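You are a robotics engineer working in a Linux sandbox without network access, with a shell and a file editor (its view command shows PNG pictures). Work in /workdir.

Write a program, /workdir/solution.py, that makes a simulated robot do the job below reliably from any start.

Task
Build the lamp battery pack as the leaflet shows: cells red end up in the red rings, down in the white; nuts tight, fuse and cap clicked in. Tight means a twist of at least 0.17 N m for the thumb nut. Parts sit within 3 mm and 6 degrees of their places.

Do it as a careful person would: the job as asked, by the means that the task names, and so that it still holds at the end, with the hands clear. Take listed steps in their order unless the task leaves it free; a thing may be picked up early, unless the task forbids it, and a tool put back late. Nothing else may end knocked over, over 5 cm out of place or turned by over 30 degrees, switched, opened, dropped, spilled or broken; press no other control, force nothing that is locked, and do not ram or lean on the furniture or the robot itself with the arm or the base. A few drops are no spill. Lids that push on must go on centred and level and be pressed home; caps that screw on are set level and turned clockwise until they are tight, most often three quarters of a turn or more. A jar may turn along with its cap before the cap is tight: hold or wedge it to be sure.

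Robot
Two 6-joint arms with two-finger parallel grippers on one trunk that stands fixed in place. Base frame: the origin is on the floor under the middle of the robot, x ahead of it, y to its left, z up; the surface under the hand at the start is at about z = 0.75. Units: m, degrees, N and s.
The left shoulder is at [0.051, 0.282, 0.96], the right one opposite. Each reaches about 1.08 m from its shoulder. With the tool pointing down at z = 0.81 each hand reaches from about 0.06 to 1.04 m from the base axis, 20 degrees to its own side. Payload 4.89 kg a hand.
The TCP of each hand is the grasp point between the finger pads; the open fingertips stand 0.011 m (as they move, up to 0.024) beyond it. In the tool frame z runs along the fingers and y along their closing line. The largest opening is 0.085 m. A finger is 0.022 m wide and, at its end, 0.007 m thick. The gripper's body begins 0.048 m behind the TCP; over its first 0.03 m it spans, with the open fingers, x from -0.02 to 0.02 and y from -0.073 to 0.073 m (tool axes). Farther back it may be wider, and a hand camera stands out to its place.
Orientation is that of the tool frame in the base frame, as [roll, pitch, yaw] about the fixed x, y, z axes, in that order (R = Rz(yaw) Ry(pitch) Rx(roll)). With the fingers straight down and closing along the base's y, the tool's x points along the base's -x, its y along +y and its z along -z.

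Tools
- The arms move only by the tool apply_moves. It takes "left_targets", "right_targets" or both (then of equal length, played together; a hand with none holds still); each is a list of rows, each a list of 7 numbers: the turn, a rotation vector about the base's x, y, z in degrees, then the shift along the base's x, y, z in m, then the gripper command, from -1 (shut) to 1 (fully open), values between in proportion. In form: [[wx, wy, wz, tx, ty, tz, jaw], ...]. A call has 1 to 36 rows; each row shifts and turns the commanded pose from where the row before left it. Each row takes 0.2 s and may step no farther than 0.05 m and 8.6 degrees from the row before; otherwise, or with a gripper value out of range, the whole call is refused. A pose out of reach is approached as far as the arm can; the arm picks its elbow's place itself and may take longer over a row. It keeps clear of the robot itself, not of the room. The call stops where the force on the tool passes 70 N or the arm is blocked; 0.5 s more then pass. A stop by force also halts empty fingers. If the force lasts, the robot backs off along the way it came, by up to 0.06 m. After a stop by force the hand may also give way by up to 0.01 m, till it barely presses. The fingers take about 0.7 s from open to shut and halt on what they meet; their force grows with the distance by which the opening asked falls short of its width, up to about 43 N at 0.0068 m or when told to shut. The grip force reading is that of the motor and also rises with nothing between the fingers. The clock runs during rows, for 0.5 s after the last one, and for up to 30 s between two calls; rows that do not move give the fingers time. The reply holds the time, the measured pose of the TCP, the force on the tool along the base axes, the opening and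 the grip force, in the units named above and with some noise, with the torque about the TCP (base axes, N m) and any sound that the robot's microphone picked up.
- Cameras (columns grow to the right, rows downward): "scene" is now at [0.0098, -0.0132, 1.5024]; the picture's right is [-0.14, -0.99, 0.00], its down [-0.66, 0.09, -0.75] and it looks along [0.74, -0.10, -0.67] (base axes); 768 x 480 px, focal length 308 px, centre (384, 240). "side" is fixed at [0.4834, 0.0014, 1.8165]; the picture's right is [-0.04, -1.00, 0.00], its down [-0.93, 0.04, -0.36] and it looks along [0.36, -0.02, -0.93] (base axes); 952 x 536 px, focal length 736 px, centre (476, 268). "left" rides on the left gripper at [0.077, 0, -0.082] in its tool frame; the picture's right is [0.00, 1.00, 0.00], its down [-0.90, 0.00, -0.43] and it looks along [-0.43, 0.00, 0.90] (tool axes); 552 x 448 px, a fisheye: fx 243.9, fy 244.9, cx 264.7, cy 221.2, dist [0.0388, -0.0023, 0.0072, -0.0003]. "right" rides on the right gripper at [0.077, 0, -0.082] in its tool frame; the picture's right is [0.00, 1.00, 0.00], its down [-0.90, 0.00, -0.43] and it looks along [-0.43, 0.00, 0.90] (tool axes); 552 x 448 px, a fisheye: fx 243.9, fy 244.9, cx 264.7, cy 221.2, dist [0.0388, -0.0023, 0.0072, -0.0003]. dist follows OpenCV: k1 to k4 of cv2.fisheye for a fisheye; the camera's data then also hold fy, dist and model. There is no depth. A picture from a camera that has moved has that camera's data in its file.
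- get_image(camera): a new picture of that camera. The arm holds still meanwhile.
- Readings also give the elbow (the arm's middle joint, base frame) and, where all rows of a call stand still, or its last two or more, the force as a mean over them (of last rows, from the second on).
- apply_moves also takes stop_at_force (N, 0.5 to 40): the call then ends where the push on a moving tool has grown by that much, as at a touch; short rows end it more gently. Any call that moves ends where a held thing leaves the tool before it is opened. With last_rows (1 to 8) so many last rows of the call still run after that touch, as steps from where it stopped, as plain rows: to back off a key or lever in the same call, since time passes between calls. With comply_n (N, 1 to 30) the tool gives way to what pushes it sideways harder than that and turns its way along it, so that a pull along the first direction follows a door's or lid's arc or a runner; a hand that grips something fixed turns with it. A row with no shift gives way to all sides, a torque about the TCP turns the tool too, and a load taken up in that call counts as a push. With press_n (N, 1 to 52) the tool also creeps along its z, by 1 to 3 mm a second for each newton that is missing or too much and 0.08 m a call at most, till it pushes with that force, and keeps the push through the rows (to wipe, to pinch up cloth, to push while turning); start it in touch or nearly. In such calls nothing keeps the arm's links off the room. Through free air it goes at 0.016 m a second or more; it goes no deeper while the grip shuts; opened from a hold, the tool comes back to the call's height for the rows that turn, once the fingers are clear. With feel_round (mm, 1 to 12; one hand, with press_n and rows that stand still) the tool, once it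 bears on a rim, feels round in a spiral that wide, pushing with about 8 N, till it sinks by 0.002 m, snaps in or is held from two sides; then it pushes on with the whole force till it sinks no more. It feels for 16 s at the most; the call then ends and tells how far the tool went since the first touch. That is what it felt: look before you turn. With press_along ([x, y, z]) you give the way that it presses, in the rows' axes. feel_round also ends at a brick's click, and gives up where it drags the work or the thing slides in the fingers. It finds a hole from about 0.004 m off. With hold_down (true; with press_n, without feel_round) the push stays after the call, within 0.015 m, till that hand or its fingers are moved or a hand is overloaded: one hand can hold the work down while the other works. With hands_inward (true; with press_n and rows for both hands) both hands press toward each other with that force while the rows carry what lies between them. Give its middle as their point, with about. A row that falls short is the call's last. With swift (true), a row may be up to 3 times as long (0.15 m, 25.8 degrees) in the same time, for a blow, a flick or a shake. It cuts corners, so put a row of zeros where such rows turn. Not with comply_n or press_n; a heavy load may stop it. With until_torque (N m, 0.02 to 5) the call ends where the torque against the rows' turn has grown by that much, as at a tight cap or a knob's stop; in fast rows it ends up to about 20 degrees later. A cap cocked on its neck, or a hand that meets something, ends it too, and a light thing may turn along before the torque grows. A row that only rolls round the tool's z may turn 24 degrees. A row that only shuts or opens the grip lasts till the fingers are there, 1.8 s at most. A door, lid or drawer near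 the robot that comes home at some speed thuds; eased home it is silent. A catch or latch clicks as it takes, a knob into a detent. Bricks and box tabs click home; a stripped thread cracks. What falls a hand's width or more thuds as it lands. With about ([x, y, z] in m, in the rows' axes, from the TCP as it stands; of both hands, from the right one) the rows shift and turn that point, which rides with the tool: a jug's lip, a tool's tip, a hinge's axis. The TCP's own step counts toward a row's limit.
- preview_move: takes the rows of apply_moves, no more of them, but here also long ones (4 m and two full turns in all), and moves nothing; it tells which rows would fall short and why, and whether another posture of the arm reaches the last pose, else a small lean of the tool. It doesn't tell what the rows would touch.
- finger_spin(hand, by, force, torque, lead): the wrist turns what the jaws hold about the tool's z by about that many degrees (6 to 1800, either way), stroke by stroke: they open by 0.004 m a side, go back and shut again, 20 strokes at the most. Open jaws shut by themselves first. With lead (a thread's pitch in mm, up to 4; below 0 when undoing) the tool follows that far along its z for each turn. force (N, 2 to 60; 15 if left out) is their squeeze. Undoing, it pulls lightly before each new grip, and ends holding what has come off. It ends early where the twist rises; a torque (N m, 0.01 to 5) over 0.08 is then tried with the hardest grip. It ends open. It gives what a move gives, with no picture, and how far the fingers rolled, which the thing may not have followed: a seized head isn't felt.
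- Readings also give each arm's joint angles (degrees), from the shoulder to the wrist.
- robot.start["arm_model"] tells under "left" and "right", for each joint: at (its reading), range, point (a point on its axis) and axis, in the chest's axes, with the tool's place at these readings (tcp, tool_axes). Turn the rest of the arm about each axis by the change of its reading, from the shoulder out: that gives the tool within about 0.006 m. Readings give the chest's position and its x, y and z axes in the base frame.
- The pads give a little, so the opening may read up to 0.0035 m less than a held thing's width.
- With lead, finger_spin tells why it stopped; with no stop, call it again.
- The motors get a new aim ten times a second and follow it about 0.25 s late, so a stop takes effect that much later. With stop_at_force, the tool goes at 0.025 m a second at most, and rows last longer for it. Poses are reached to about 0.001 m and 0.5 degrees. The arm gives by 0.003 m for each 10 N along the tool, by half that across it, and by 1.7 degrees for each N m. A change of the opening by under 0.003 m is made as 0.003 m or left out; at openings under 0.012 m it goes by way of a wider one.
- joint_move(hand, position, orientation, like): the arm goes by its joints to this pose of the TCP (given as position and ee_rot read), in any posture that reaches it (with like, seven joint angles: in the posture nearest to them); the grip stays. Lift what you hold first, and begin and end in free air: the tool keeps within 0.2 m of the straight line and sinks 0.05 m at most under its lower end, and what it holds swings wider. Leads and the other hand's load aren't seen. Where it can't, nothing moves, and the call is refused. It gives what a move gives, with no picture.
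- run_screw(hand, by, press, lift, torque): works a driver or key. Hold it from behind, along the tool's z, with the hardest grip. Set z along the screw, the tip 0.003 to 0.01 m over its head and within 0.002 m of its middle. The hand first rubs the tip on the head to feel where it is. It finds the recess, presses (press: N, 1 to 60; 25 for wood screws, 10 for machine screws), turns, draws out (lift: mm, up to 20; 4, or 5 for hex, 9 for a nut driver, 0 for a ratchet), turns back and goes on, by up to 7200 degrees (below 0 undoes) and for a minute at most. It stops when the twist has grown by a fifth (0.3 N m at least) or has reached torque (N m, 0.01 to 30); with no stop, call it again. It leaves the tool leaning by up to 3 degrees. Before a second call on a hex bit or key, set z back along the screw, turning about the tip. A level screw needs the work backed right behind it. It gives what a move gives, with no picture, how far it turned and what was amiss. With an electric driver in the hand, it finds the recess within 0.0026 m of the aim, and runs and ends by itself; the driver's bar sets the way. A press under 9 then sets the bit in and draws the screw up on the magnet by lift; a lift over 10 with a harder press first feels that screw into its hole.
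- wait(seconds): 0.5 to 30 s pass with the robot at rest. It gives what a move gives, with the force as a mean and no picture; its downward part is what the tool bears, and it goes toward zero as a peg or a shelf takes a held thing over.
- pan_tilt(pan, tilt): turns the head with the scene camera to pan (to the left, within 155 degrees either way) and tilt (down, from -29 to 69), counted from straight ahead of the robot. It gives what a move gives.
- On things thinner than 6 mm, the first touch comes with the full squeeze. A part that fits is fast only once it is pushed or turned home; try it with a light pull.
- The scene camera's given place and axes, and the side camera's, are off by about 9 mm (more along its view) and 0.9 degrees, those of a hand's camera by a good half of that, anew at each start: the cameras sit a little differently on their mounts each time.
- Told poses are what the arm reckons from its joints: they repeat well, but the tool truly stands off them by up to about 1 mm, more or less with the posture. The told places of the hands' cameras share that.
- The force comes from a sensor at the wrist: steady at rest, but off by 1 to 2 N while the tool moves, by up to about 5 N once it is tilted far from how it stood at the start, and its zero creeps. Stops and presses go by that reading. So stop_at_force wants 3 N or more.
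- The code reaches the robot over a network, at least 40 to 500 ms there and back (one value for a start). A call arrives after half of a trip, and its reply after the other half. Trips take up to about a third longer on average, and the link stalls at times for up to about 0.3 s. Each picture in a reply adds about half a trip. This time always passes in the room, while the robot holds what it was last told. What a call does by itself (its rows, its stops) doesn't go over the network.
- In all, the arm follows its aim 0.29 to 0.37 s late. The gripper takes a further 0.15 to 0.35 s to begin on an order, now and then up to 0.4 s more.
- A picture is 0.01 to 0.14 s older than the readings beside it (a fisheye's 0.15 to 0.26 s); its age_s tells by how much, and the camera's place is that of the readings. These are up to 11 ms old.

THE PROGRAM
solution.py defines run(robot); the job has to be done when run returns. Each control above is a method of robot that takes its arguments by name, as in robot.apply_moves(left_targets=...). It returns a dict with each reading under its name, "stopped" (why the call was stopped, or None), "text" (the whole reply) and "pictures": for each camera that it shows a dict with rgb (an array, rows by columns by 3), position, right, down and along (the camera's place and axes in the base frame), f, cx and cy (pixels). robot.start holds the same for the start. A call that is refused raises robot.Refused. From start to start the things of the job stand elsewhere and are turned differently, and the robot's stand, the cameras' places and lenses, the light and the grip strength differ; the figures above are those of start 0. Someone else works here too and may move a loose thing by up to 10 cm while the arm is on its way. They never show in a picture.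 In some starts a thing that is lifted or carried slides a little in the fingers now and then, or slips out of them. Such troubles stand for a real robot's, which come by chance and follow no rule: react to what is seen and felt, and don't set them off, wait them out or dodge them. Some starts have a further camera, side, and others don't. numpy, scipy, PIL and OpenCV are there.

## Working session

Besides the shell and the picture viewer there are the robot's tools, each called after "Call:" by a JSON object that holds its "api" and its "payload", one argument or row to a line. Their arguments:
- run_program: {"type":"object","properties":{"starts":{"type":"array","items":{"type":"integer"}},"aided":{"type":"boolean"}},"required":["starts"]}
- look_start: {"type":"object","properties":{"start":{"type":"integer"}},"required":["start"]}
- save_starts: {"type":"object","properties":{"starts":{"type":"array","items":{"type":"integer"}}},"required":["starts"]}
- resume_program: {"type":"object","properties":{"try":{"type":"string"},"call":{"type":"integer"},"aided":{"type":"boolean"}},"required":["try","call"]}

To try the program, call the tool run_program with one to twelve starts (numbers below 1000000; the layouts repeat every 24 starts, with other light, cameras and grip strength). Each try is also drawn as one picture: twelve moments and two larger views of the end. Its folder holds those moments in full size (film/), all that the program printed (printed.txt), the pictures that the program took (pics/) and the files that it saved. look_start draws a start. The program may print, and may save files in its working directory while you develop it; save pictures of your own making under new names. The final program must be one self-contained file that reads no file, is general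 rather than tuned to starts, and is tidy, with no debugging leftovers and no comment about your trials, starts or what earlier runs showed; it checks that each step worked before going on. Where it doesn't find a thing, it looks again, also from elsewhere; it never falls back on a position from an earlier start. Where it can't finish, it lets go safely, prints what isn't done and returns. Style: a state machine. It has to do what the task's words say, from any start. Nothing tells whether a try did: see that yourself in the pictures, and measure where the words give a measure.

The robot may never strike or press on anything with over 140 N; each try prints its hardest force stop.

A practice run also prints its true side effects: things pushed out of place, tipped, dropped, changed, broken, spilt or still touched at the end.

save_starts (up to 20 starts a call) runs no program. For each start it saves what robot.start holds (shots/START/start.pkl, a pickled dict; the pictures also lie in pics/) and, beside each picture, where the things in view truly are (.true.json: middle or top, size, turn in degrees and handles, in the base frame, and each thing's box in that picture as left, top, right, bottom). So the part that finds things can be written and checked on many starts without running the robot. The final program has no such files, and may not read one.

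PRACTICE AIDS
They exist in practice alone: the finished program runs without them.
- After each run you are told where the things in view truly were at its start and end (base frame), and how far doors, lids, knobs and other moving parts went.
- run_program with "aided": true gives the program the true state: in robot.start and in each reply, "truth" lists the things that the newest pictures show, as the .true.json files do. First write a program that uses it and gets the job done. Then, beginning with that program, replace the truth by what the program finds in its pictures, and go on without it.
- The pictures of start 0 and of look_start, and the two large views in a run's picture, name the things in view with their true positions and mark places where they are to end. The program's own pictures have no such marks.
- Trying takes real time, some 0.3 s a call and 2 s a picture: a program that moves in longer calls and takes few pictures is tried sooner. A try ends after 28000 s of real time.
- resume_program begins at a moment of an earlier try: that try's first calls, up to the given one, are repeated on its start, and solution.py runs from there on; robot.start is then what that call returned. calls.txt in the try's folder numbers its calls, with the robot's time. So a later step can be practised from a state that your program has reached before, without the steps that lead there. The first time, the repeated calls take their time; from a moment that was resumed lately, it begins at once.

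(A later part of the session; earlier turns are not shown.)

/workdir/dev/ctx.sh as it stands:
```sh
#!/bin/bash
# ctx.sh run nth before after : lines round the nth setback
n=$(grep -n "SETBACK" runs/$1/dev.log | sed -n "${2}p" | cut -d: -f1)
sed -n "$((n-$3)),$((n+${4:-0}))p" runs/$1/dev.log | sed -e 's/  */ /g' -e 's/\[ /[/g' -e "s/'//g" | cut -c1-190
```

Call:
{"api": "run_program", "payload": {
  "starts": [0,1,2,3,7,9,11,12,15,21,23,38],
  "aided": true
}}

```text
start 0: the program ran to its end; ended at 1260 s after 449 calls; force stops 0; side effects: none; picture: runs/015_start0/film.png
truly, at the start (base frame, m): battery cell middle [0.901, -0.186, 0.794], turned 45.0 degrees; battery cell middle [0.915, 0.175, 0.798], turned -90.0 degrees; battery cell middle [0.984, 0.229, 0.794], turned 121.0 degrees; battery cell middle [0.915, 0.275, 0.798], turned -90.0 degrees; battery cell middle [0.871, 0.08, 0.794], turned -113.0 degrees; battery cell middle [0.855, 0.175, 0.798], turned -90.0 degrees; battery cell middle [0.871, 0.345, 0.794], turned 72.0 degrees; battery cell middle [0.855, 0.225, 0.798], turned -90.0 degrees; circuit board middle [0.75, 0.141, 0.794], turned -90.0 degrees; contact plate middle [0.75, -0.28, 0.779], turned -90.0 degrees; pack cover middle [0.907, -0.382, 0.81], turned -127.0 degrees; plug fuse middle [0.741, 0.189, 0.765], turned -23.0 degrees; thumb nut middle [0.758, -0.097, 0.768], turned 17.0 degrees; thumb nut middle [0.783, -0.479, 0.763], turned 180.0 degrees; socket cap middle [0.75, 0.3, 0.777], turned -90.0 degrees; cell holder middle [0.84, -0.06, 0.814], turned -90.0 degrees
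truly, at the end (base frame, m): battery cell middle [0.86, -0.073, 0.8], turned 59.0 degrees; battery cell middle [0.819, -0.096, 0.8], turned -180.0 degrees; battery cell middle [0.818, -0.072, 0.8], turned 91.0 degrees; battery cell middle [0.86, -0.096, 0.8], turned 180.0 degrees; battery cell middle [0.819, -0.024, 0.8], turned -69.0 degrees; battery cell middle [0.818, -0.048, 0.8], turned -180.0 degrees; battery cell middle [0.86, -0.024, 0.8], turned 28.0 degrees; battery cell middle [0.861, -0.048, 0.8], turned 179.0 degrees; circuit board middle [0.84, 0.019, 0.796], turned -90.0 degrees; contact plate middle [0.84, -0.06, 0.84], turned -90.0 degrees; pack cover middle [0.839, -0.06, 0.822], turned -90.0 degrees; plug fuse middle [0.84, -0.14, 0.792], turned -90.0 degrees; thumb nut middle [0.839, -0.12, 0.86], turned 4.0 degrees; thumb nut middle [0.84, 0.0, 0.86], turned -89.0 degrees; socket cap middle [0.839, -0.06, 0.872], turned -120.0 degrees
The pack is complete.

start 1: the program ran to its end; ended at 1458 s after 442 calls; force stops 0; side effects: none; picture: runs/015_start1/film.png
truly, at the start (base frame, m): battery cell middle [0.965, -0.128, 0.794], turned -31.0 degrees; battery cell middle [0.915, 0.225, 0.798], turned -90.0 degrees; battery cell middle [0.971, 0.272, 0.794], turned -53.0 degrees; battery cell middle [0.915, 0.325, 0.798], turned -90.0 degrees; battery cell middle [0.855, 0.175, 0.798], turned -90.0 degrees; battery cell middle [0.855, 0.225, 0.798], turned -90.0 degrees; battery cell middle [0.811, 0.383, 0.794], turned -48.0 degrees; battery cell middle [0.855, 0.275, 0.798], turned -90.0 degrees; circuit board middle [0.75, 0.191, 0.794], turned -90.0 degrees; contact plate middle [0.75, -0.23, 0.779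], turned -90.0 degrees; pack cover middle [0.937, -0.262, 0.81], turned 74.0 degrees; plug fuse middle [0.723, 0.015, 0.765], turned 27.0 degrees; thumb nut middle [0.607, -0.306, 0.756], turned 14.0 degrees; thumb nut middle [0.835, -0.41, 0.768], turned 157.0 degrees; socket cap middle [0.75, 0.35, 0.777], turned -90.0 degrees; cell holder middle [0.84, -0.01, 0.814], turned -90.0 degrees
truly, at the end (base frame, m): battery cell middle [0.819, 0.027, 0.8], turned -77.0 degrees; battery cell middle [0.818, -0.046, 0.8], turned 179.0 degrees; battery cell middle [0.861, -0.022, 0.8], turned -114.0 degrees; battery cell middle [0.86, -0.046, 0.8], turned 179.0 degrees; battery cell middle [0.818, -0.021, 0.8], turned -90.0 degrees; battery cell middle [0.818, 0.002, 0.8], turned 180.0 degrees; battery cell middle [0.861, 0.026, 0.8], turned -93.0 degrees; battery cell middle [0.861, 0.002, 0.8], turned 179.0 degrees; circuit board middle [0.84, 0.071, 0.796], turned -91.0 degrees; contact plate middle [0.839, -0.01, 0.84], turned -91.0 degrees; pack cover middle [0.84, -0.01, 0.822], turned 90.0 degrees; plug fuse middle [0.839, -0.09, 0.792], turned -90.0 degrees; thumb nut middle [0.839, -0.07, 0.86], turned 13.0 degrees; thumb nut middle [0.84, 0.05, 0.86], turned 172.0 degrees; socket cap middle [0.84, -0.01, 0.872], turned -105.0 degrees
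The pack is complete.

start 2: the program ran to its end; ended at 1540 s after 672 calls; force stops 0; side effects: lp plate is still touched; picture: runs/015_start2/film.png
truly, at the start (base frame, m): battery cell middle [0.955, 0.063, 0.794], turned 77.0 degrees; battery cell middle [0.915, 0.275, 0.798], turned -90.0 degrees; battery cell middle [1.002, 0.303, 0.794], turned -126.0 degrees; battery cell middle [0.915, 0.375, 0.798], turned -90.0 degrees; battery cell middle [0.892, 0.199, 0.794], turned -114.0 degrees; battery cell middle [0.855, 0.275, 0.798], turned -90.0 degrees; battery cell middle [0.806, 0.446, 0.794], turned 90.0 degrees; battery cell middle [0.855, 0.325, 0.798], turned -90.0 degrees; circuit board middle [0.75, 0.241, 0.794], turned -90.0 degrees; contact plate middle [0.75, -0.18, 0.779], turned -90.0 degrees; pack cover middle [0.971, -0.273, 0.81], turned 163.0 degrees; plug fuse middle [0.697, 0.045, 0.765], turned -23.0 degrees; thumb nut middle [0.752, -0.347, 0.768], turned 94.0 degrees; thumb nut middle [0.825, -0.211, 0.768], turned -24.0 degrees; socket cap middle [0.75, 0.4, 0.777], turned -90.0 degrees
truly, at the end (base frame, m): battery cell middle [0.818, 0.029, 0.8], turned 78.0 degrees; battery cell middle [0.86, 0.053, 0.8], turned -180.0 degrees; battery cell middle [0.818, 0.077, 0.8], turned -124.0 degrees; battery cell middle [0.86, 0.005, 0.8], turned 180.0 degrees; battery cell middle [0.86, 0.077, 0.8], turned -146.0 degrees; battery cell middle [0.818, 0.053, 0.8], turned 180.0 degrees; battery cell middle [0.86, 0.029, 0.8], turned 91.0 degrees; battery cell middle [0.818, 0.005, 0.8], turned -168.0 degrees; circuit board middle [0.84, 0.121, 0.796], turned -90.0 degrees; contact plate middle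 [0.835, 0.039, 0.893], turned -86.0 degrees; pack cover middle [0.971, -0.273, 0.81], turned 163.0 degrees; plug fuse middle [0.84, -0.039, 0.792], turned -90.0 degrees; thumb nut middle [0.752, -0.347, 0.768], turned 94.0 degrees; thumb nut middle [0.825, -0.211, 0.768], turned -24.0 degrees; socket cap middle [0.75, 0.4, 0.777], turned -90.0 degrees; cell holder middle [0.839, 0.041, 0.814], turned -90.0 degrees
Setback in carry: the cell has left the left hand
Setback in insert: the contact plate does not go into its seat
Setback in insert: the contact plate does not go into its seat
Setback in insert: the contact plate does not go into its seat
Setback in insert: the contact plate does not go into its seat
Setback in insert: the contact plate does not go into its seat
Setback in insert: the contact plate does not go into its seat
Setback in insert: the contact plate does not go into its seat
   try: J.run()
         ~~~~~^^
  File "solution.py", line 1352, in run
    state = state()
  File "solution.py", line 1874, in g
    if _D.sb>_MAXSB: raise RuntimeError('dev: too many setbacks')
                     ^^^^^^^^^^^^^^^^^^^^^^^^^^^^^^^^^^^^^^^^^^^^
RuntimeError: dev: too many setbacks

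start 3: the program ran to its end; ended at 601 s after 269 calls; force stops 0; side effects: none; picture: runs/015_start3/film.png
truly, at the start (base frame, m): battery cell middle [0.935, 0.005, 0.794], turned -125.0 degrees; battery cell middle [0.915, 0.125, 0.798], turned -90.0 degrees; battery cell middle [0.915, 0.175, 0.798], turned -90.0 degrees; battery cell middle [0.915, 0.225, 0.798], turned -90.0 degrees; battery cell middle [0.792, 0.034, 0.794], turned 140.0 degrees; battery cell middle [0.855, 0.125, 0.798], turned -90.0 degrees; battery cell middle [0.857, 0.277, 0.794], turned -96.0 degrees; battery cell middle [0.855, 0.175, 0.798], turned -90.0 degrees; circuit board middle [0.75, 0.091, 0.794], turned -90.0 degrees; contact plate middle [0.75, -0.33, 0.779], turned -90.0 degrees; pack cover middle [0.946, -0.369, 0.81], turned -117.0 degrees; plug fuse middle [0.677, -0.009, 0.765], turned 53.0 degrees; thumb nut middle [0.577, -0.378, 0.756], turned -27.0 degrees; thumb nut middle [0.821, -0.334, 0.768], turned 164.0 degrees; socket cap middle [0.75, 0.25, 0.777], turned -90.0 degrees; cell holder middle [0.84, -0.11, 0.814], turned -90.0 degrees
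truly, at the end (base frame, m): battery cell middle [0.82, -0.122, 0.8], turned -125.0 degrees; battery cell middle [0.819, -0.146, 0.8], turned -166.0 degrees; battery cell middle [0.82, -0.074, 0.8], turned -75.0 degrees; battery cell middle [0.862, -0.146, 0.8], turned -165.0 degrees; battery cell middle [0.861, -0.122, 0.8], turned 125.0 degrees; battery cell middle [0.82, -0.098, 0.8], turned -165.0 degrees; battery cell middle [0.861, -0.074, 0.8], turned -141.0 degrees; battery cell middle [0.861, -0.098, 0.8], turned -30.0 degrees; circuit board middle [0.749, 0.118, 0.773], turned 90.0 degrees; contact plate middle [0.75, -0.33, 0.779], turned -90.0 degrees; pack cover middle [0.946, -0.369, 0.81], turned -117.0 degrees; plug fuse middle [0.677, -0.009, 0.765], turned 53.0 degrees; thumb nut middle [0.577, -0.378, 0.756], turned -27.0 degrees; thumb nut middle [0.821, -0.334, 0.768], turned 164.0 degrees; socket cap middle [0.75, 0.25, 0.777], turned -90.0 degrees; battery project board middle [0.84, -0.11, 0.765], turned -90.0 degrees
Setback in carry: the circuit board has left the left hand
Setback in choose: no way to fit a circuit board
Setback in choose: no way to fit a circuit board
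Setback in choose: no way to fit a circuit board
Setback in choose: no way to fit a circuit board
Setback in choose: no way to fit a circuit board
Setback in choose: no way to fit a circuit board
Setback in choose: no way to fit a circuit board
   try: J.run()
         ~~~~~^^
  File "solution.py", line 1352, in run
    state = state()
  File "solution.py", line 1874, in g
    if _D.sb>_MAXSB: raise RuntimeError('dev: too many setbacks')
                     ^^^^^^^^^^^^^^^^^^^^^^^^^^^^^^^^^^^^^^^^^^^^
RuntimeError: dev: too many setbacks

start 7: the program ran to its end; ended at 1650 s after 539 calls; force stops 0; side effects: none; picture: runs/015_start7/film.png
truly, at the start (base frame, m): battery cell middle [0.953, 0.118, 0.794], turned -79.0 degrees; battery cell middle [0.915, 0.225, 0.798], turned -90.0 degrees; battery cell middle [0.972, 0.304, 0.794], turned 129.0 degrees; battery cell middle [0.915, 0.325, 0.798], turned -90.0 degrees; battery cell middle [0.81, 0.164, 0.794], turned 167.0 degrees; battery cell middle [0.855, 0.225, 0.798], turned -90.0 degrees; battery cell middle [0.895, 0.365, 0.794], turned -128.0 degrees; battery cell middle [0.855, 0.275, 0.798], turned -90.0 degrees; circuit board middle [0.75, 0.191, 0.794], turned -90.0 degrees; contact plate middle [0.75, -0.23, 0.779], turned -90.0 degrees; pack cover middle [0.972, -0.333, 0.81], turned -140.0 degrees; plug fuse middle [0.773, 0.263, 0.765], turned 16.0 degrees; thumb nut middle [0.614, -0.261, 0.756], turned -37.0 degrees; thumb nut middle [0.785, -0.389, 0.768], turned 119.0 degrees; socket cap middle [0.75, 0.35, 0.777], turned -90.0 degrees
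truly, at the end (base frame, m): battery cell middle [0.819, -0.021, 0.8], turned -80.0 degrees; battery cell middle [0.819, -0.045, 0.8], turned 180.0 degrees; battery cell middle [0.861, -0.022, 0.8], turned 69.0 degrees; battery cell middle [0.86, -0.046, 0.8], turned 180.0 degrees; battery cell middle [0.82, 0.026, 0.8], turned -148.0 degrees; battery cell middle [0.819, 0.003, 0.8], turned 168.0 degrees; battery cell middle [0.861, 0.026, 0.8], turned -158.0 degrees; battery cell middle [0.861, 0.002, 0.8], turned 179.0 degrees; circuit board middle [0.841, 0.071, 0.796], turned -91.0 degrees; contact plate middle [0.84, -0.01, 0.84], turned -91.0 degrees; pack cover middle [0.84, -0.01, 0.822], turned -91.0 degrees; plug fuse middle [0.84, -0.09, 0.792], turned -91.0 degrees; thumb nut middle [0.84, 0.05, 0.86], turned -14.0 degrees; thumb nut middle [0.839, -0.07, 0.86], turned 137.0 degrees; socket cap middle [0.84, -0.01, 0.872], turned -105.0 degrees
Setback in verify: the socket cap is not seen in its seat
The pack is complete.

start 9: the program ran to its end; ended at 1584 s after 514 calls; force stops 0; side effects: none; picture: runs/015_start9/film.png
truly, at the start (base frame, m): battery cell middle [0.983, -0.094, 0.794], turned 53.0 degrees; battery cell middle [0.915, 0.125, 0.798], turned -90.0 degrees; battery cell middle [1.057, 0.142, 0.759], turned 64.0 degrees; battery cell middle [0.915, 0.225, 0.798], turned -90.0 degrees; battery cell middle [0.863, 0.021, 0.794], turned 47.0 degrees; battery cell middle [0.855, 0.125, 0.798], turned -90.0 degrees; battery cell middle [0.79, 0.259, 0.794], turned -54.0 degrees; battery cell middle [0.855, 0.175, 0.798], turned -90.0 degrees; circuit board middle [0.75, 0.091, 0.794], turned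 -90.0 degrees; contact plate middle [0.75, -0.33, 0.779], turned -90.0 degrees; pack cover middle [0.936, -0.405, 0.81], turned 89.0 degrees; plug fuse middle [0.685, 0.181, 0.765], turned 134.0 degrees; thumb nut middle [0.707, -0.17, 0.768], turned -40.0 degrees; thumb nut middle [0.78, -0.537, 0.762], turned 179.0 degrees; socket cap middle [0.75, 0.25, 0.777], turned -90.0 degrees; cell holder middle [0.84, -0.11, 0.814], turned -90.0 degrees
truly, at the end (base frame, m): battery cell middle [0.818, -0.122, 0.8], turned 38.0 degrees; battery cell middle [0.818, -0.145, 0.8], turned -166.0 degrees; battery cell middle [0.86, -0.074, 0.8], turned 140.0 degrees; battery cell middle [0.86, -0.146, 0.8], turned -165.0 degrees; battery cell middle [0.819, -0.074, 0.8], turned 76.0 degrees; battery cell middle [0.818, -0.097, 0.8], turned -165.0 degrees; battery cell middle [0.86, -0.122, 0.8], turned -99.0 degrees; battery cell middle [0.86, -0.097, 0.8], turned -31.0 degrees; circuit board middle [0.84, -0.03, 0.796], turned -90.0 degrees; contact plate middle [0.84, -0.109, 0.84], turned 90.0 degrees; pack cover middle [0.839, -0.109, 0.822], turned 90.0 degrees; plug fuse middle [0.839, -0.19, 0.792], turned -90.0 degrees; thumb nut middle [0.839, -0.05, 0.86], turned -50.0 degrees; thumb nut middle [0.839, -0.17, 0.86], turned -131.0 degrees; socket cap middle [0.839, -0.109, 0.872], turned -120.0 degrees
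The pack is complete.

start 11: the program ran to its end; ended at 1514 s after 482 calls; force stops 0; side effects: none; picture: runs/015_start11/film.png
truly, at the start (base frame, m): battery cell middle [0.976, -0.02, 0.794], turned -39.0 degrees; battery cell middle [0.915, 0.075, 0.798], turned -90.0 degrees; battery cell middle [0.962, 0.125, 0.794], turned -103.0 degrees; battery cell middle [0.915, 0.175, 0.798], turned -90.0 degrees; battery cell middle [0.844, -0.041, 0.794], turned 81.0 degrees; battery cell middle [0.855, 0.075, 0.798], turned -90.0 degrees; battery cell middle [0.802, 0.193, 0.794], turned 4.0 degrees; battery cell middle [0.855, 0.125, 0.798], turned -90.0 degrees; circuit board middle [0.75, 0.041, 0.794], turned -90.0 degrees; contact plate middle [0.75, -0.38, 0.779], turned -90.0 degrees; pack cover middle [0.91, -0.43, 0.81], turned -90.0 degrees; plug fuse middle [0.65, -0.126, 0.753], turned 59.0 degrees; thumb nut middle [0.726, -0.584, 0.762], turned 0.0 degrees; thumb nut middle [0.81, -0.483, 0.768], turned -114.0 degrees; socket cap middle [0.75, 0.2, 0.777], turned -90.0 degrees; cell holder middle [0.84, -0.16, 0.814], turned -90.0 degrees
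truly, at the end (base frame, m): battery cell middle [0.82, -0.123, 0.8], turned -55.0 degrees; battery cell middle [0.861, -0.147, 0.8], turned -34.0 degrees; battery cell middle [0.819, -0.171, 0.8], turned -118.0 degrees; battery cell middle [0.819, -0.195, 0.8], turned 179.0 degrees; battery cell middle [0.861, -0.171, 0.8], turned 66.0 degrees; battery cell middle [0.819, -0.147, 0.8], turned -30.0 degrees; battery cell middle [0.862, -0.124, 0.8], turned 49.0 degrees; battery cell middle [0.861, -0.196, 0.8], turned 149.0 degrees; circuit board middle [0.841, -0.079, 0.796], turned -91.0 degrees; contact plate middle [0.841, -0.159, 0.84], turned 89.0 degrees; pack cover middle [0.84, -0.16, 0.822], turned -91.0 degrees; plug fuse middle [0.84, -0.239, 0.792], turned -91.0 degrees; thumb nut middle [0.839, -0.219, 0.86], turned -77.0 degrees; thumb nut middle [0.841, -0.099, 0.86], turned -94.0 degrees; socket cap middle [0.84, -0.16, 0.872], turned -120.0 degrees
Setback in carry: the thumb nut has left the right hand
Setback in verify: the socket cap is not seen in its seat
The pack is complete.

start 12: the program ran to its end; ended at 1885 s after 728 calls; force stops 0; side effects: none; picture: runs/015_start12/film.png
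truly, at the start (base frame, m): battery cell middle [1.034, -0.192, 0.778], turned -91.0 degrees; battery cell middle [0.915, 0.125, 0.798], turned -90.0 degrees; battery cell middle [1.051, 0.174, 0.759], turned -89.0 degrees; battery cell middle [0.915, 0.225, 0.798], turned -90.0 degrees; battery cell middle [0.874, 0.02, 0.794], turned -144.0 degrees; battery cell middle [0.855, 0.125, 0.798], turned -90.0 degrees; battery cell middle [0.819, 0.227, 0.794], turned -168.0 degrees; battery cell middle [0.855, 0.175, 0.798], turned -90.0 degrees; circuit board middle [0.75, 0.091, 0.794], turned -90.0 degrees; contact plate middle [0.75, -0.33, 0.779], turned -90.0 degrees; pack cover middle [0.926, -0.365, 0.81], turned -40.0 degrees; plug fuse middle [0.661, 0.245, 0.753], turned 3.0 degrees; thumb nut middle [0.685, -0.3, 0.768], turned -16.0 degrees; thumb nut middle [0.857, -0.496, 0.768], turned -101.0 degrees; socket cap middle [0.75, 0.25, 0.777], turned -90.0 degrees; cell holder middle [0.84, -0.11, 0.814], turned -90.0 degrees
truly, at the end (base frame, m): battery cell middle [0.86, -0.121, 0.8], turned 173.0 degrees; battery cell middle [0.818, -0.146, 0.8], turned -165.0 degrees; battery cell middle [0.86, -0.074, 0.8], turned -63.0 degrees; battery cell middle [0.861, -0.145, 0.8], turned -166.0 degrees; battery cell middle [0.818, -0.074, 0.8], turned -113.0 degrees; battery cell middle [0.818, -0.098, 0.8], turned -165.0 degrees; battery cell middle [0.818, -0.122, 0.8], turned 162.0 degrees; battery cell middle [0.86, -0.097, 0.8], turned -30.0 degrees; circuit board middle [0.839, -0.029, 0.796], turned -91.0 degrees; contact plate middle [0.84, -0.11, 0.84], turned 90.0 degrees; pack cover middle [0.839, -0.109, 0.822], turned -90.0 degrees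; plug fuse middle [0.839, -0.189, 0.791], turned -90.0 degrees; thumb nut middle [0.839, -0.049, 0.86], turned -12.0 degrees; thumb nut middle [0.839, -0.169, 0.86], turned -82.0 degrees; socket cap middle [0.839, -0.109, 0.872], turned -120.0 degrees
The pack is complete.

start 15: the program ran to its end; ended at 2648 s after 1076 calls; force stops 0; side effects: lp nut1 is still touched; picture: runs/015_start15/film.png
truly, at the start (base frame, m): battery cell middle [0.951, 0.087, 0.794], turned -118.0 degrees; battery cell middle [0.915, 0.175, 0.798], turned -90.0 degrees; battery cell middle [0.981, 0.231, 0.794], turned -34.0 degrees; battery cell middle [0.915, 0.275, 0.798], turned -90.0 degrees; battery cell middle [0.817, 0.102, 0.794], turned -43.0 degrees; battery cell middle [0.855, 0.175, 0.798], turned -90.0 degrees; battery cell middle [0.869, 0.393, 0.759], turned -173.0 degrees; battery cell middle [0.855, 0.225, 0.798], turned -90.0 degrees; circuit board middle [0.75, 0.141, 0.794], turned -90.0 degrees; contact plate middle [0.75, -0.28, 0.779], turned -90.0 degrees; pack cover middle [0.967, -0.334, 0.81], turned 78.0 degrees; plug fuse middle [0.697, 0.223, 0.765], turned -66.0 degrees; thumb nut middle [0.716, -0.481, 0.762], turned 178.0 degrees; thumb nut middle [0.8, -0.461, 0.768], turned 19.0 degrees; socket cap middle [0.75, 0.3, 0.777], turned -90.0 degrees; cell holder middle [0.84, -0.06, 0.814], turned -90.0 degrees
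truly, at the end (base frame, m): battery cell middle [0.818, -0.073, 0.8], turned -133.0 degrees; battery cell middle [0.818, -0.097, 0.8], turned 179.0 degrees; battery cell middle [0.861, -0.073, 0.8], turned -79.0 degrees; battery cell middle [0.86, -0.097, 0.8], turned 180.0 degrees; battery cell middle [0.819, -0.025, 0.8], turned 1.0 degrees; battery cell middle [0.819, -0.049, 0.8], turned 180.0 degrees; battery cell middle [0.861, -0.025, 0.8], turned 145.0 degrees; battery cell middle [0.86, -0.049, 0.8], turned 180.0 degrees; circuit board middle [0.84, 0.019, 0.796], turned -90.0 degrees; contact plate middle [0.839, -0.061, 0.84], turned -90.0 degrees; pack cover middle [0.84, -0.061, 0.822], turned 90.0 degrees; plug fuse middle [0.84, -0.141, 0.792], turned -90.0 degrees; thumb nut middle [0.832, -0.126, 0.903], turned -1.0 degrees; thumb nut middle [0.839, -0.121, 0.86], turned 37.0 degrees; socket cap middle [0.75, 0.3, 0.777], turned -90.0 degrees; cell holder middle [0.84, -0.061, 0.814], turned -90.0 degrees
truly, parts that move: garage door second panel turns from -150 (shut) to 150 (open) degrees: -0 at the start, -0 to -0 on the way, -0 at the end
Setback in verify: the thumb nut is not seen in its seat
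Setback in insert: the thumb nut does not go into its seat
Setback in insert: the thumb nut does not go into its seat
Setback in insert: the thumb nut does not go into its seat
Setback in insert: the thumb nut does not go into its seat
Setback in insert: the thumb nut does not go into its seat
line 1890, in run
    try: J.run()
         ~~~~~^^
  File "solution.py", line 1352, in run
    state = state()
  File "solution.py", line 1876, in g
    if _D.t-_D.t0>_MAXT: raise RuntimeError('dev: too long')
                         ^^^^^^^^^^^^^^^^^^^^^^^^^^^^^^^^^^^
RuntimeError: dev: too long

start 21: the program ran to its end; ended at 756 s after 308 calls; force stops 0; side effects: none; picture: runs/015_start21/film.png
truly, at the start (base frame, m): battery cell middle [0.961, -0.006, 0.794], turned -86.0 degrees; battery cell middle [0.915, 0.125, 0.798], turned -90.0 degrees; battery cell middle [0.992, 0.159, 0.794], turned 143.0 degrees; battery cell middle [0.915, 0.225, 0.798], turned -90.0 degrees; battery cell middle [0.8, 0.076, 0.794], turned -31.0 degrees; battery cell middle [0.855, 0.125, 0.798], turned -90.0 degrees; battery cell middle [0.856, 0.27, 0.794], turned 0.0 degrees; battery cell middle [0.855, 0.175, 0.798], turned -90.0 degrees; circuit board middle [0.75, 0.091, 0.794], turned -90.0 degrees; contact plate middle [0.75, -0.33, 0.779], turned -90.0 degrees; pack cover middle [0.91, -0.38, 0.81], turned -90.0 degrees; plug fuse middle [0.779, -0.106, 0.77], turned -156.0 degrees; thumb nut middle [0.76, -0.168, 0.768], turned 114.0 degrees; thumb nut middle [0.894, -0.505, 0.768], turned 58.0 degrees; socket cap middle [0.75, 0.25, 0.777], turned -90.0 degrees; cell holder middle [0.84, -0.11, 0.814], turned -90.0 degrees
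truly, at the end (base frame, m): battery cell middle [0.819, -0.122, 0.8], turned -86.0 degrees; battery cell middle [0.819, -0.146, 0.8], turned -152.0 degrees; battery cell middle [0.819, -0.073, 0.8], turned 158.0 degrees; battery cell middle [0.861, -0.146, 0.8], turned -11.0 degrees; battery cell middle [0.861, -0.122, 0.8], turned -46.0 degrees; battery cell middle [0.819, -0.097, 0.8], turned -167.0 degrees; battery cell middle [0.861, -0.074, 0.8], turned -45.0 degrees; battery cell middle [0.861, -0.097, 0.8], turned -30.0 degrees; circuit board middle [0.84, -0.03, 0.796], turned -91.0 degrees; contact plate middle [0.75, -0.33, 0.779], turned -90.0 degrees; pack cover middle [0.91, -0.38, 0.81], turned -90.0 degrees; plug fuse middle [0.778, -0.106, 0.77], turned -155.0 degrees; thumb nut middle [0.76, -0.168, 0.768], turned 114.0 degrees; thumb nut middle [0.894, -0.505, 0.768], turned 58.0 degrees; socket cap middle [0.75, 0.25, 0.777], turned -90.0 degrees; cell holder middle [0.84, -0.11, 0.814], turned -90.0 degrees
Setback in grasp: the cell has left the left hand
Setback in carry: the cell has left the left hand
Setback in choose: no way to fit a fuse
Setback in choose: no way to fit a fuse
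Setback in choose: no way to fit a fuse
Setback in choose: no way to fit a fuse
Setback in choose: no way to fit a fuse
Setback in choose: no way to fit a fuse
   try: J.run()
         ~~~~~^^
  File "solution.py", line 1352, in run
    state = state()
  File "solution.py", line 1874, in g
    if _D.sb>_MAXSB: raise RuntimeError('dev: too many setbacks')
                     ^^^^^^^^^^^^^^^^^^^^^^^^^^^^^^^^^^^^^^^^^^^^
RuntimeError: dev: too many setbacks

start 23: the program ran to its end; ended at 2189 s after 714 calls; force stops 0; side effects: none; picture: runs/015_start23/film.png
truly, at the start (base frame, m): battery cell middle [0.994, -0.006, 0.794], turned 59.0 degrees; battery cell middle [0.915, 0.075, 0.798], turned -90.0 degrees; battery cell middle [0.986, 0.115, 0.794], turned 61.0 degrees; battery cell middle [0.915, 0.175, 0.798], turned -90.0 degrees; battery cell middle [0.849, -0.019, 0.794], turned -29.0 degrees; battery cell middle [0.855, 0.075, 0.798], turned -90.0 degrees; battery cell middle [0.874, 0.299, 0.759], turned -178.0 degrees; battery cell middle [0.855, 0.125, 0.798], turned -90.0 degrees; circuit board middle [0.75, 0.041, 0.794], turned -90.0 degrees; contact plate middle [0.75, -0.38, 0.779], turned -90.0 degrees; pack cover middle [0.938, -0.527, 0.81], turned 27.0 degrees; plug fuse middle [0.656, 0.228, 0.753], turned 114.0 degrees; thumb nut middle [0.607, -0.265, 0.756], turned -174.0 degrees; thumb nut middle [0.794, -0.56, 0.768], turned 60.0 degrees; socket cap middle [0.75, 0.2, 0.777], turned -90.0 degrees; cell holder middle [0.84, -0.16, 0.814], turned -90.0 degrees
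truly, at the end (base frame, m): battery cell middle [0.818, -0.172, 0.8], turned 58.0 degrees; battery cell middle [0.86, -0.148, 0.8], turned -30.0 degrees; battery cell middle [0.818, -0.124, 0.8], turned 77.0 degrees; battery cell middle [0.818, -0.197, 0.8], turned -179.0 degrees; battery cell middle [0.861, -0.173, 0.8], turned -29.0 degrees; battery cell middle [0.818, -0.148, 0.8], turned -31.0 degrees; battery cell middle [0.861, -0.124, 0.8], turned 11.0 degrees; battery cell middle [0.86, -0.197, 0.8], turned 149.0 degrees; circuit board middle [0.839, -0.08, 0.796], turned -90.0 degrees; contact plate middle [0.839, -0.161, 0.84], turned 90.0 degrees; pack cover middle [0.839, -0.161, 0.822], turned 90.0 degrees; plug fuse middle [0.84, -0.24, 0.792], turned -90.0 degrees; thumb nut middle [0.839, -0.1, 0.86], turned -171.0 degrees; thumb nut middle [0.84, -0.22, 0.86], turned 61.0 degrees; socket cap middle [0.839, -0.161, 0.872], turned -120.0 degrees; cell holder middle [0.839, -0.16, 0.814], turned -90.0 degrees
truly, parts that move: garage door second panel turns from -150 (shut) to 150 (open) degrees: -0 at the start, -0 to -0 on the way, -0 at the end
Setback in grasp: the cell has left the left hand
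Setback in grasp: the circuit board has left the right hand
Setback in grasp: the fuse is not between the fingers
Setback in grasp: the thumb nut has left the right hand
Setback in verify: the socket cap is not seen in its seat
Setback in choose: no way to fit a socket cap
Setback in choose: no way to fit a socket cap
Setback in choose: no way to fit a socket cap
   try: J.run()
         ~~~~~^^
  File "solution.py", line 1352, in run
    state = state()
  File "solution.py", line 1874, in g
    if _D.sb>_MAXSB: raise RuntimeError('dev: too many setbacks')
                     ^^^^^^^^^^^^^^^^^^^^^^^^^^^^^^^^^^^^^^^^^^^^
RuntimeError: dev: too many setbacks

start 38: the program ran to its end; ended at 1979 s after 633 calls; force stops 0; side effects: none; picture: runs/015_start38/film.png
truly, at the start (base frame, m): battery cell middle [1.003, 0.002, 0.794], turned 176.0 degrees; battery cell middle [0.915, 0.225, 0.798], turned -90.0 degrees; battery cell middle [0.915, 0.275, 0.798], turned -90.0 degrees; battery cell middle [0.915, 0.325, 0.798], turned -90.0 degrees; battery cell middle [0.868, 0.149, 0.794], turned 18.0 degrees; battery cell middle [0.855, 0.225, 0.798], turned -90.0 degrees; battery cell middle [0.785, 0.308, 0.794], turned -42.0 degrees; battery cell middle [0.855, 0.275, 0.798], turned -90.0 degrees; circuit board middle [0.75, 0.191, 0.794], turned -90.0 degrees; contact plate middle [0.75, -0.23, 0.779], turned -90.0 degrees; pack cover middle [0.873, -0.417, 0.81], turned 152.0 degrees; plug fuse middle [0.688, 0.123, 0.765], turned 177.0 degrees; thumb nut middle [0.703, -0.092, 0.768], turned -102.0 degrees; thumb nut middle [0.831, -0.297, 0.768], turned -13.0 degrees; socket cap middle [0.75, 0.35, 0.777], turned -90.0 degrees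; cell holder middle [0.84, -0.01, 0.814], turned -90.0 degrees
truly, at the end (base frame, m): battery cell middle [0.819, 0.026, 0.8], turned -169.0 degrees; battery cell middle [0.819, -0.046, 0.8], turned -180.0 degrees; battery cell middle [0.861, 0.026, 0.8], turned -119.0 degrees; battery cell middle [0.86, -0.046, 0.8], turned 147.0 degrees; battery cell middle [0.819, -0.021, 0.8], turned 18.0 degrees; battery cell middle [0.818, 0.002, 0.8], turned 169.0 degrees; battery cell middle [0.861, -0.021, 0.8], turned -97.0 degrees; battery cell middle [0.861, 0.002, 0.8], turned -179.0 degrees; circuit board middle [0.84, 0.071, 0.796], turned -89.0 degrees; contact plate middle [0.84, -0.01, 0.84], turned -90.0 degrees; pack cover middle [0.839, -0.01, 0.822], turned -90.0 degrees; plug fuse middle [0.84, -0.089, 0.792], turned 90.0 degrees; thumb nut middle [0.84, 0.051, 0.86], turned -78.0 degrees; thumb nut middle [0.84, -0.069, 0.86], turned -12.0 degrees; socket cap middle [0.839, -0.01, 0.872], turned -105.0 degrees
Setback in carry: the cell has left the left hand
Setback in carry: the fuse has left the right hand
The pack is complete.
```

```bash
cd /workdir && cp -r src /tmp/src_015 && mkdir -p bak && cp -r src bak/src_015
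dev/ctx.sh 015_start2 2 75 12
```

```text
 311 t686 r rows36 [-5.4 -30. 135.8] F [-1.3 -0.7 0.3] w85.1 
 312 t692 r rows27 [-17.6 -10.6 119.6] F [0.3 -0.8 0.8] w85.1 
 313 look
 fit holder met 0.62 [-0.1 0.2 -0.5] moved [-0.2 -0.5 0. ] [0. 0. -0.2] err [-0.1 0.2 0. ] truetilt 0 yaw -90.0
 fit cell met 0.83 [20.6 36.5 12.8] moved [-0.3 0.3 0.9] [0.4 -0.4 0. ] err [-0.1 0.3 0.8] truetilt 0 yaw -144.0
 fit cell met 0.75 [21.5 -11.7 13.1] moved [0.5 0. 1.1] [0.6 -0.6 0. ] err [0.7 0.3 1.1] truetilt 0 yaw 91.0
 fit cell met 0.75 [-21.8 36.4 12.7] moved [-0.7 0.2 0.7] [0.2 0.3 -0. ] err [0.5 0.4 0.7] truetilt 0 yaw -126.0
 fit cell met 0.82 [-21.9 -11.8 13.1] moved [-0.9 0. 1. ] [0.4 1.1 -0. ] err [-0.7 0.1 1.1] truetilt 0 yaw 76.0
 fit cell met 0.77 [21.3 12.5 13.5] moved [0.4 0.3 1.5] [0.5 -0.3 0. ] err [0.3 0.8 1.5] truetilt 180 yaw -180.0
 fit cell met 0.77 [21.6 -36.4 13.2] moved [0.6 -0.7 1.1] [-0.5 -0.7 0. ] err [0.6 -0.2 1.2] truetilt 180 yaw 180.0
 fit cell met 0.73 [-21.2 12.7 13. ] moved [-0.2 0.6 0.9] [0.5 0.4 -0. ] err [-0.2 1. 1. ] truetilt 180 yaw 180.0
 fit cell met 0.71 [-21. -36.1 13.3] moved [0. -0.3 1.2] [0. 1.2 -0. ] err [-1. 0.1 1.3] truetilt 180 yaw -168.0
 fit circuit board met 0.96 [0.5 79.9 7.4] moved [0.7 -0.3 0. ] [-0.3 -0. 0. ] err [0.5 -0.1 -0.6] truetilt 0 yaw -90.0
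 fit fuse met 0.80 [0.5 -81.4 8.9] moved [0.5 -1.6 1.7] [-3. -0.3 -0.1] err [0.5 -1.7 0.9] truetilt 2 yaw -90.0
== choose at call 313 t692
 PLAN contact plate left [-90. -220. -12.7] -> [-0. 0.3 47.5] seat cost 0.5 tilts [7, 8] camera 90 hold [-0. -2.7 26.6]
== approach at call 313 t692
 314 t701 r rows36 [-421.9 -535.4 301.8] F [-0.6 -1. 1.2] w85.1 
 315 t703 r rows5 [-439.6 -538.6 291.2] F [-0.4 0.1 1.3] w85.1 
 316 t711 l rows36 [-155.5 -161.9 241.5] F [0.2 0.2 -0.6] w24.0 
 317 t714 l rows12 [-90.3 -217.3 69.2] F [0.1 0.5 0.1] w24.0 
 318 look
 319 t719 l rows18 [-89.8 -217.1 59.1] F [0.5 0.1 0.5] w24.0 
 320 look
 fit contact plate met 0.98 [-88.4 -220.9 -13.3] moved [1.6 -0.9 -0.7] [-0. -0.1 -0.1] err [1.6 -0.9 0.2] truetilt 0 yaw -90.0
 fit contact plate met 0.97 [-88.3 -221.2 -13.7] moved [0.1 -0.2 -0.3] [-0.2 0.6 -0. ] err [1.7 -1.1 -0.2] truetilt 0 yaw -90.0
== grasp at call 320 t719
 321 t720 l rows2 [-88.8 -217.8 58. ] F [-0.1 0. 0.6] w24.0 
 322 t723 l rows12 {sf: 5} [-88.8 -217.9 13.4] F [0. 0. 0.3] w24.0 
 323 look
 fit contact plate met 0.79 [-88.2 -221.1 -14. ] moved [0.2 -0.1 -0.6] [-0.3 0.2 0. ] err [1.8 -1. -0.5] truetilt 0 yaw -90.0
 fit contact plate met 0.89 [-88.3 -220.9 -13.6] moved [0.1 0. -0.3] [-0.2 0.1 0. ] err [1.7 -0.9 -0.1] truetilt 0 yaw -90.0
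 324 t725 l rows1 [-88.7 -217.9 13.5] F [-0.1 -0.3 0.6] w14.1 
 325 t727 l rows6 [-88.7 -217.7 48.3] F [0.3 0.3 -0.3] w14.1 
== carry at call 325 t727
 326 look
 track contact plate met 0.76 [-88.3 -221.2 20.6] moved [0.6 -0.5 -0.5] [-0.2 -0.4 -0.5] err [1.7 -1.1 -0.9] truetilt 0 yaw -90.0
 327 t732 l rows17 [-0.3 3.6 125.1] F [0.4 0. -0.4] w14.1 
== insert at call 327 t732
 328 look
 track contact plate met 0.82 [0.1 0.5 97.9] moved [0.6 -0.4 -0. ] [-0.2 -0.3 -0.4] err [0.1 -0.5 -0.6] truetilt 1 yaw -89.0
 fit holder met 0.53 [-0.1 1.6 -0.5] moved [-0. 1.4 -0. ] [-0. 0. 0.9] err [-0.1 1.6 0. ] truetilt 0 yaw -90.0
 329 t733 l rows2 [-0.4 4.6 125.1] F [0. -0.2 -0.4] w14.1 h50.4 
 330 t734 l rows3 {sf: 5} [-0.7 5.4 114.1] F [0.3 0.2 0.3] w14.1 h39.4 
 331 look
 track contact plate met 0.76 [-0.3 2.2 86.7] moved [0.5 -0.3 -0.3] [-0.2 -0.3 -0.4] err [-0.3 0.2 -0.8] truetilt 0 yaw -89.0
 fit holder met 0.53 [-0.1 2.8 -0.5] moved [-0. 1.2 -0. ] [-0. 0. 0.8] err [-0.1 2.8 0. ] truetilt 0 yaw -90.0
 332 t736 l rows2 [-0.8 5.5 112.7] F [0.5 0.2 -0.2] w14.1 h37.7 
 333 t738 l rows28 {sf: 5} [-0.4 5.4 108.9] F [0. 0.2 1.3] w14.1 h33.9 [TOUCH 7]
 334 t744 l rows6 {press_n: 10, feel_round: 2} [-0.7 4.7 93.3] F [0.2 -0.4 0.8] w14.1 h18.3 [the left: [-0.0006, -0.0008, -0.0152], stopped in row 6 (left hand): it sank and bears again, or 
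 335 t745 l rows5 [-1. 4.5 124.9] F [0.3 0.5 -0.4] w14.1 h49.9 
 336 look
 track contact plate met 0.80 [-0.3 1.5 97.7] moved [0.7 -0.1 -0. ] [-0.4 -0.4 -0.6] err [-0.3 -0.4 -0.8] truetilt 0 yaw -90.0
 fit holder met 0.38 [-0.2 5.2 -0.5] moved [-0.1 2.4 -0. ] [-0. 0. 0.3] err [0.8 4.2 0. ] truetilt 0 yaw -90.0
 337 t747 l rows2 [-0.2 8.6 124.6] F [0.2 -0.4 -0.4] w14.1 h49.9 
 338 t748 l rows3 {sf: 5} [-0.9 7.5 114.6] F [0. 0.4 -0.1] w14.1 h39.9 
 339 look
 track contact plate met 0.74 [-0.6 4.5 87.4] moved [0.3 -0.3 -0. ] [-0.4 -0.1 -0.4] err [-0.6 -0.5 -1.1] truetilt 1 yaw -88.0
 fit holder met 0.10 [-0.2 5.3 -0.5] moved [-0. 0.1 -0. ] [-0. 0. 0.] err [0.8 4.4 0. ] truetilt 0 yaw -90.0
 340 t749 l rows2 [0.1 8.6 112.5] F [0.2 0. -0.5] w14.1 h37.8 
 341 t751 l rows28 {sf: 5} [-1. 8.6 108.5] F [0.4 0.1 0.7] w14.1 h33.8 [TOUCH 7]
 342 t763 l rows6 {press_n: 10, feel_round: 3} [0.4 6.7 100.7] F [0.8 0.6 1.5] w14.1 h26.0 [the left: [0.0011, -0.0017, -0.008], stopped in row 6 (left hand): it sank and bears again, or is 
 343 t765 l rows4 [0.3 6.6 124.2] F [0.1 0.4 -0.6] w14.1 h49.5 
 344 look
 track contact plate met 0.76 [0.6 0.9 97.6] moved [0.3 -0.3 0.2] [-1.8 -0.2 -0.3] err [-0.4 -0.6 -0.9] truetilt 7 yaw -88.0
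 fit holder met 0.28 [-0.4 1.6 -0.4] moved [-0.2 -3.7 0. ] [0. 0. -0.1] err [0.6 0.6 0.1] truetilt 0 yaw -90.0
 345 t766 l rows2 [-0.4 4.5 125. ] F [0.3 0.6 -0.8] w14.1 h50.4 
 346 t768 l rows3 {sf: 5} [-0.4 4.3 114.9] F [-0.1 0.3 -0.5] w14.1 h40.3 
 347 look
 track contact plate met 0.74 [0. 2. 88.] moved [0.5 -0.4 0.3] [-1.8 -0.3 -0.5] err [0. -0. -0.5] truetilt 0 yaw -88.0
 fit holder met 0.53 [-0.5 3.6 -0.4] moved [-0.1 2.1 -0. ] [-0. 0. 0.7] err [0.5 2.7 0.1] truetilt 0 yaw -90.0
 348 t769 l rows2 [-1.6 6.1 112.4] F [0.3 0.3 -0.9] w14.1 h37.9 
 349 t771 l rows28 {sf: 5} [-1.5 5.8 108. ] F [0.2 0.5 0.9] w14.1 h33.5 [TOUCH 6]
 350 t779 l rows6 {press_n: 10, feel_round: 4} [1.2 4.2 102. ] F [0.2 0.3 -0.4] w14.1 h27.5 [the left: [0.0024, -0.0014, -0.0059], stopped in row 6 (left hand): it sank and bears again, or i
 351 t780 l rows4 [1.5 4.3 125.2] F [0.1 0.4 -0.7] w14.1 h50.7 
!! SETBACK the contact plate does not go into its seat
== recover at call 351 t780
 352 t782 l rows3 [1.4 4.3 125.1] F [0.2 0.6 -0.6] w14.1 
== stow at call 352 t782
 353 t784 l rows5 [1.1 4.4 155.7] F [-0.1 0.5 -1.3] w14.1 
== carry at call 353 t784
 354 look
 track contact plate met 0.55 [1.1 0.8 126.9] moved [0.1 -0.3 -1.7] [-1.1 -0. -0.6] err [-0.9 -0. -3.6] truetilt 5 yaw -88.0
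 355 t789 l rows23 [-263.5 -41.6 13.2] F [0.1 -0.2 -0.5] w14.1 
== set_down at call 355 t789
 356 look
 track contact plate met 0.78 [-260.9 -43. -12.9] moved [0.2 -0.3 2.8] [-1.3 -1.8 0.3] err [0.9 -1.9 -0.4] truetilt 3 yaw -29.0
 357 t790 l rows2 [-263. -41.6 2.2] F [0.4 0. -0.6] w14.1 
```

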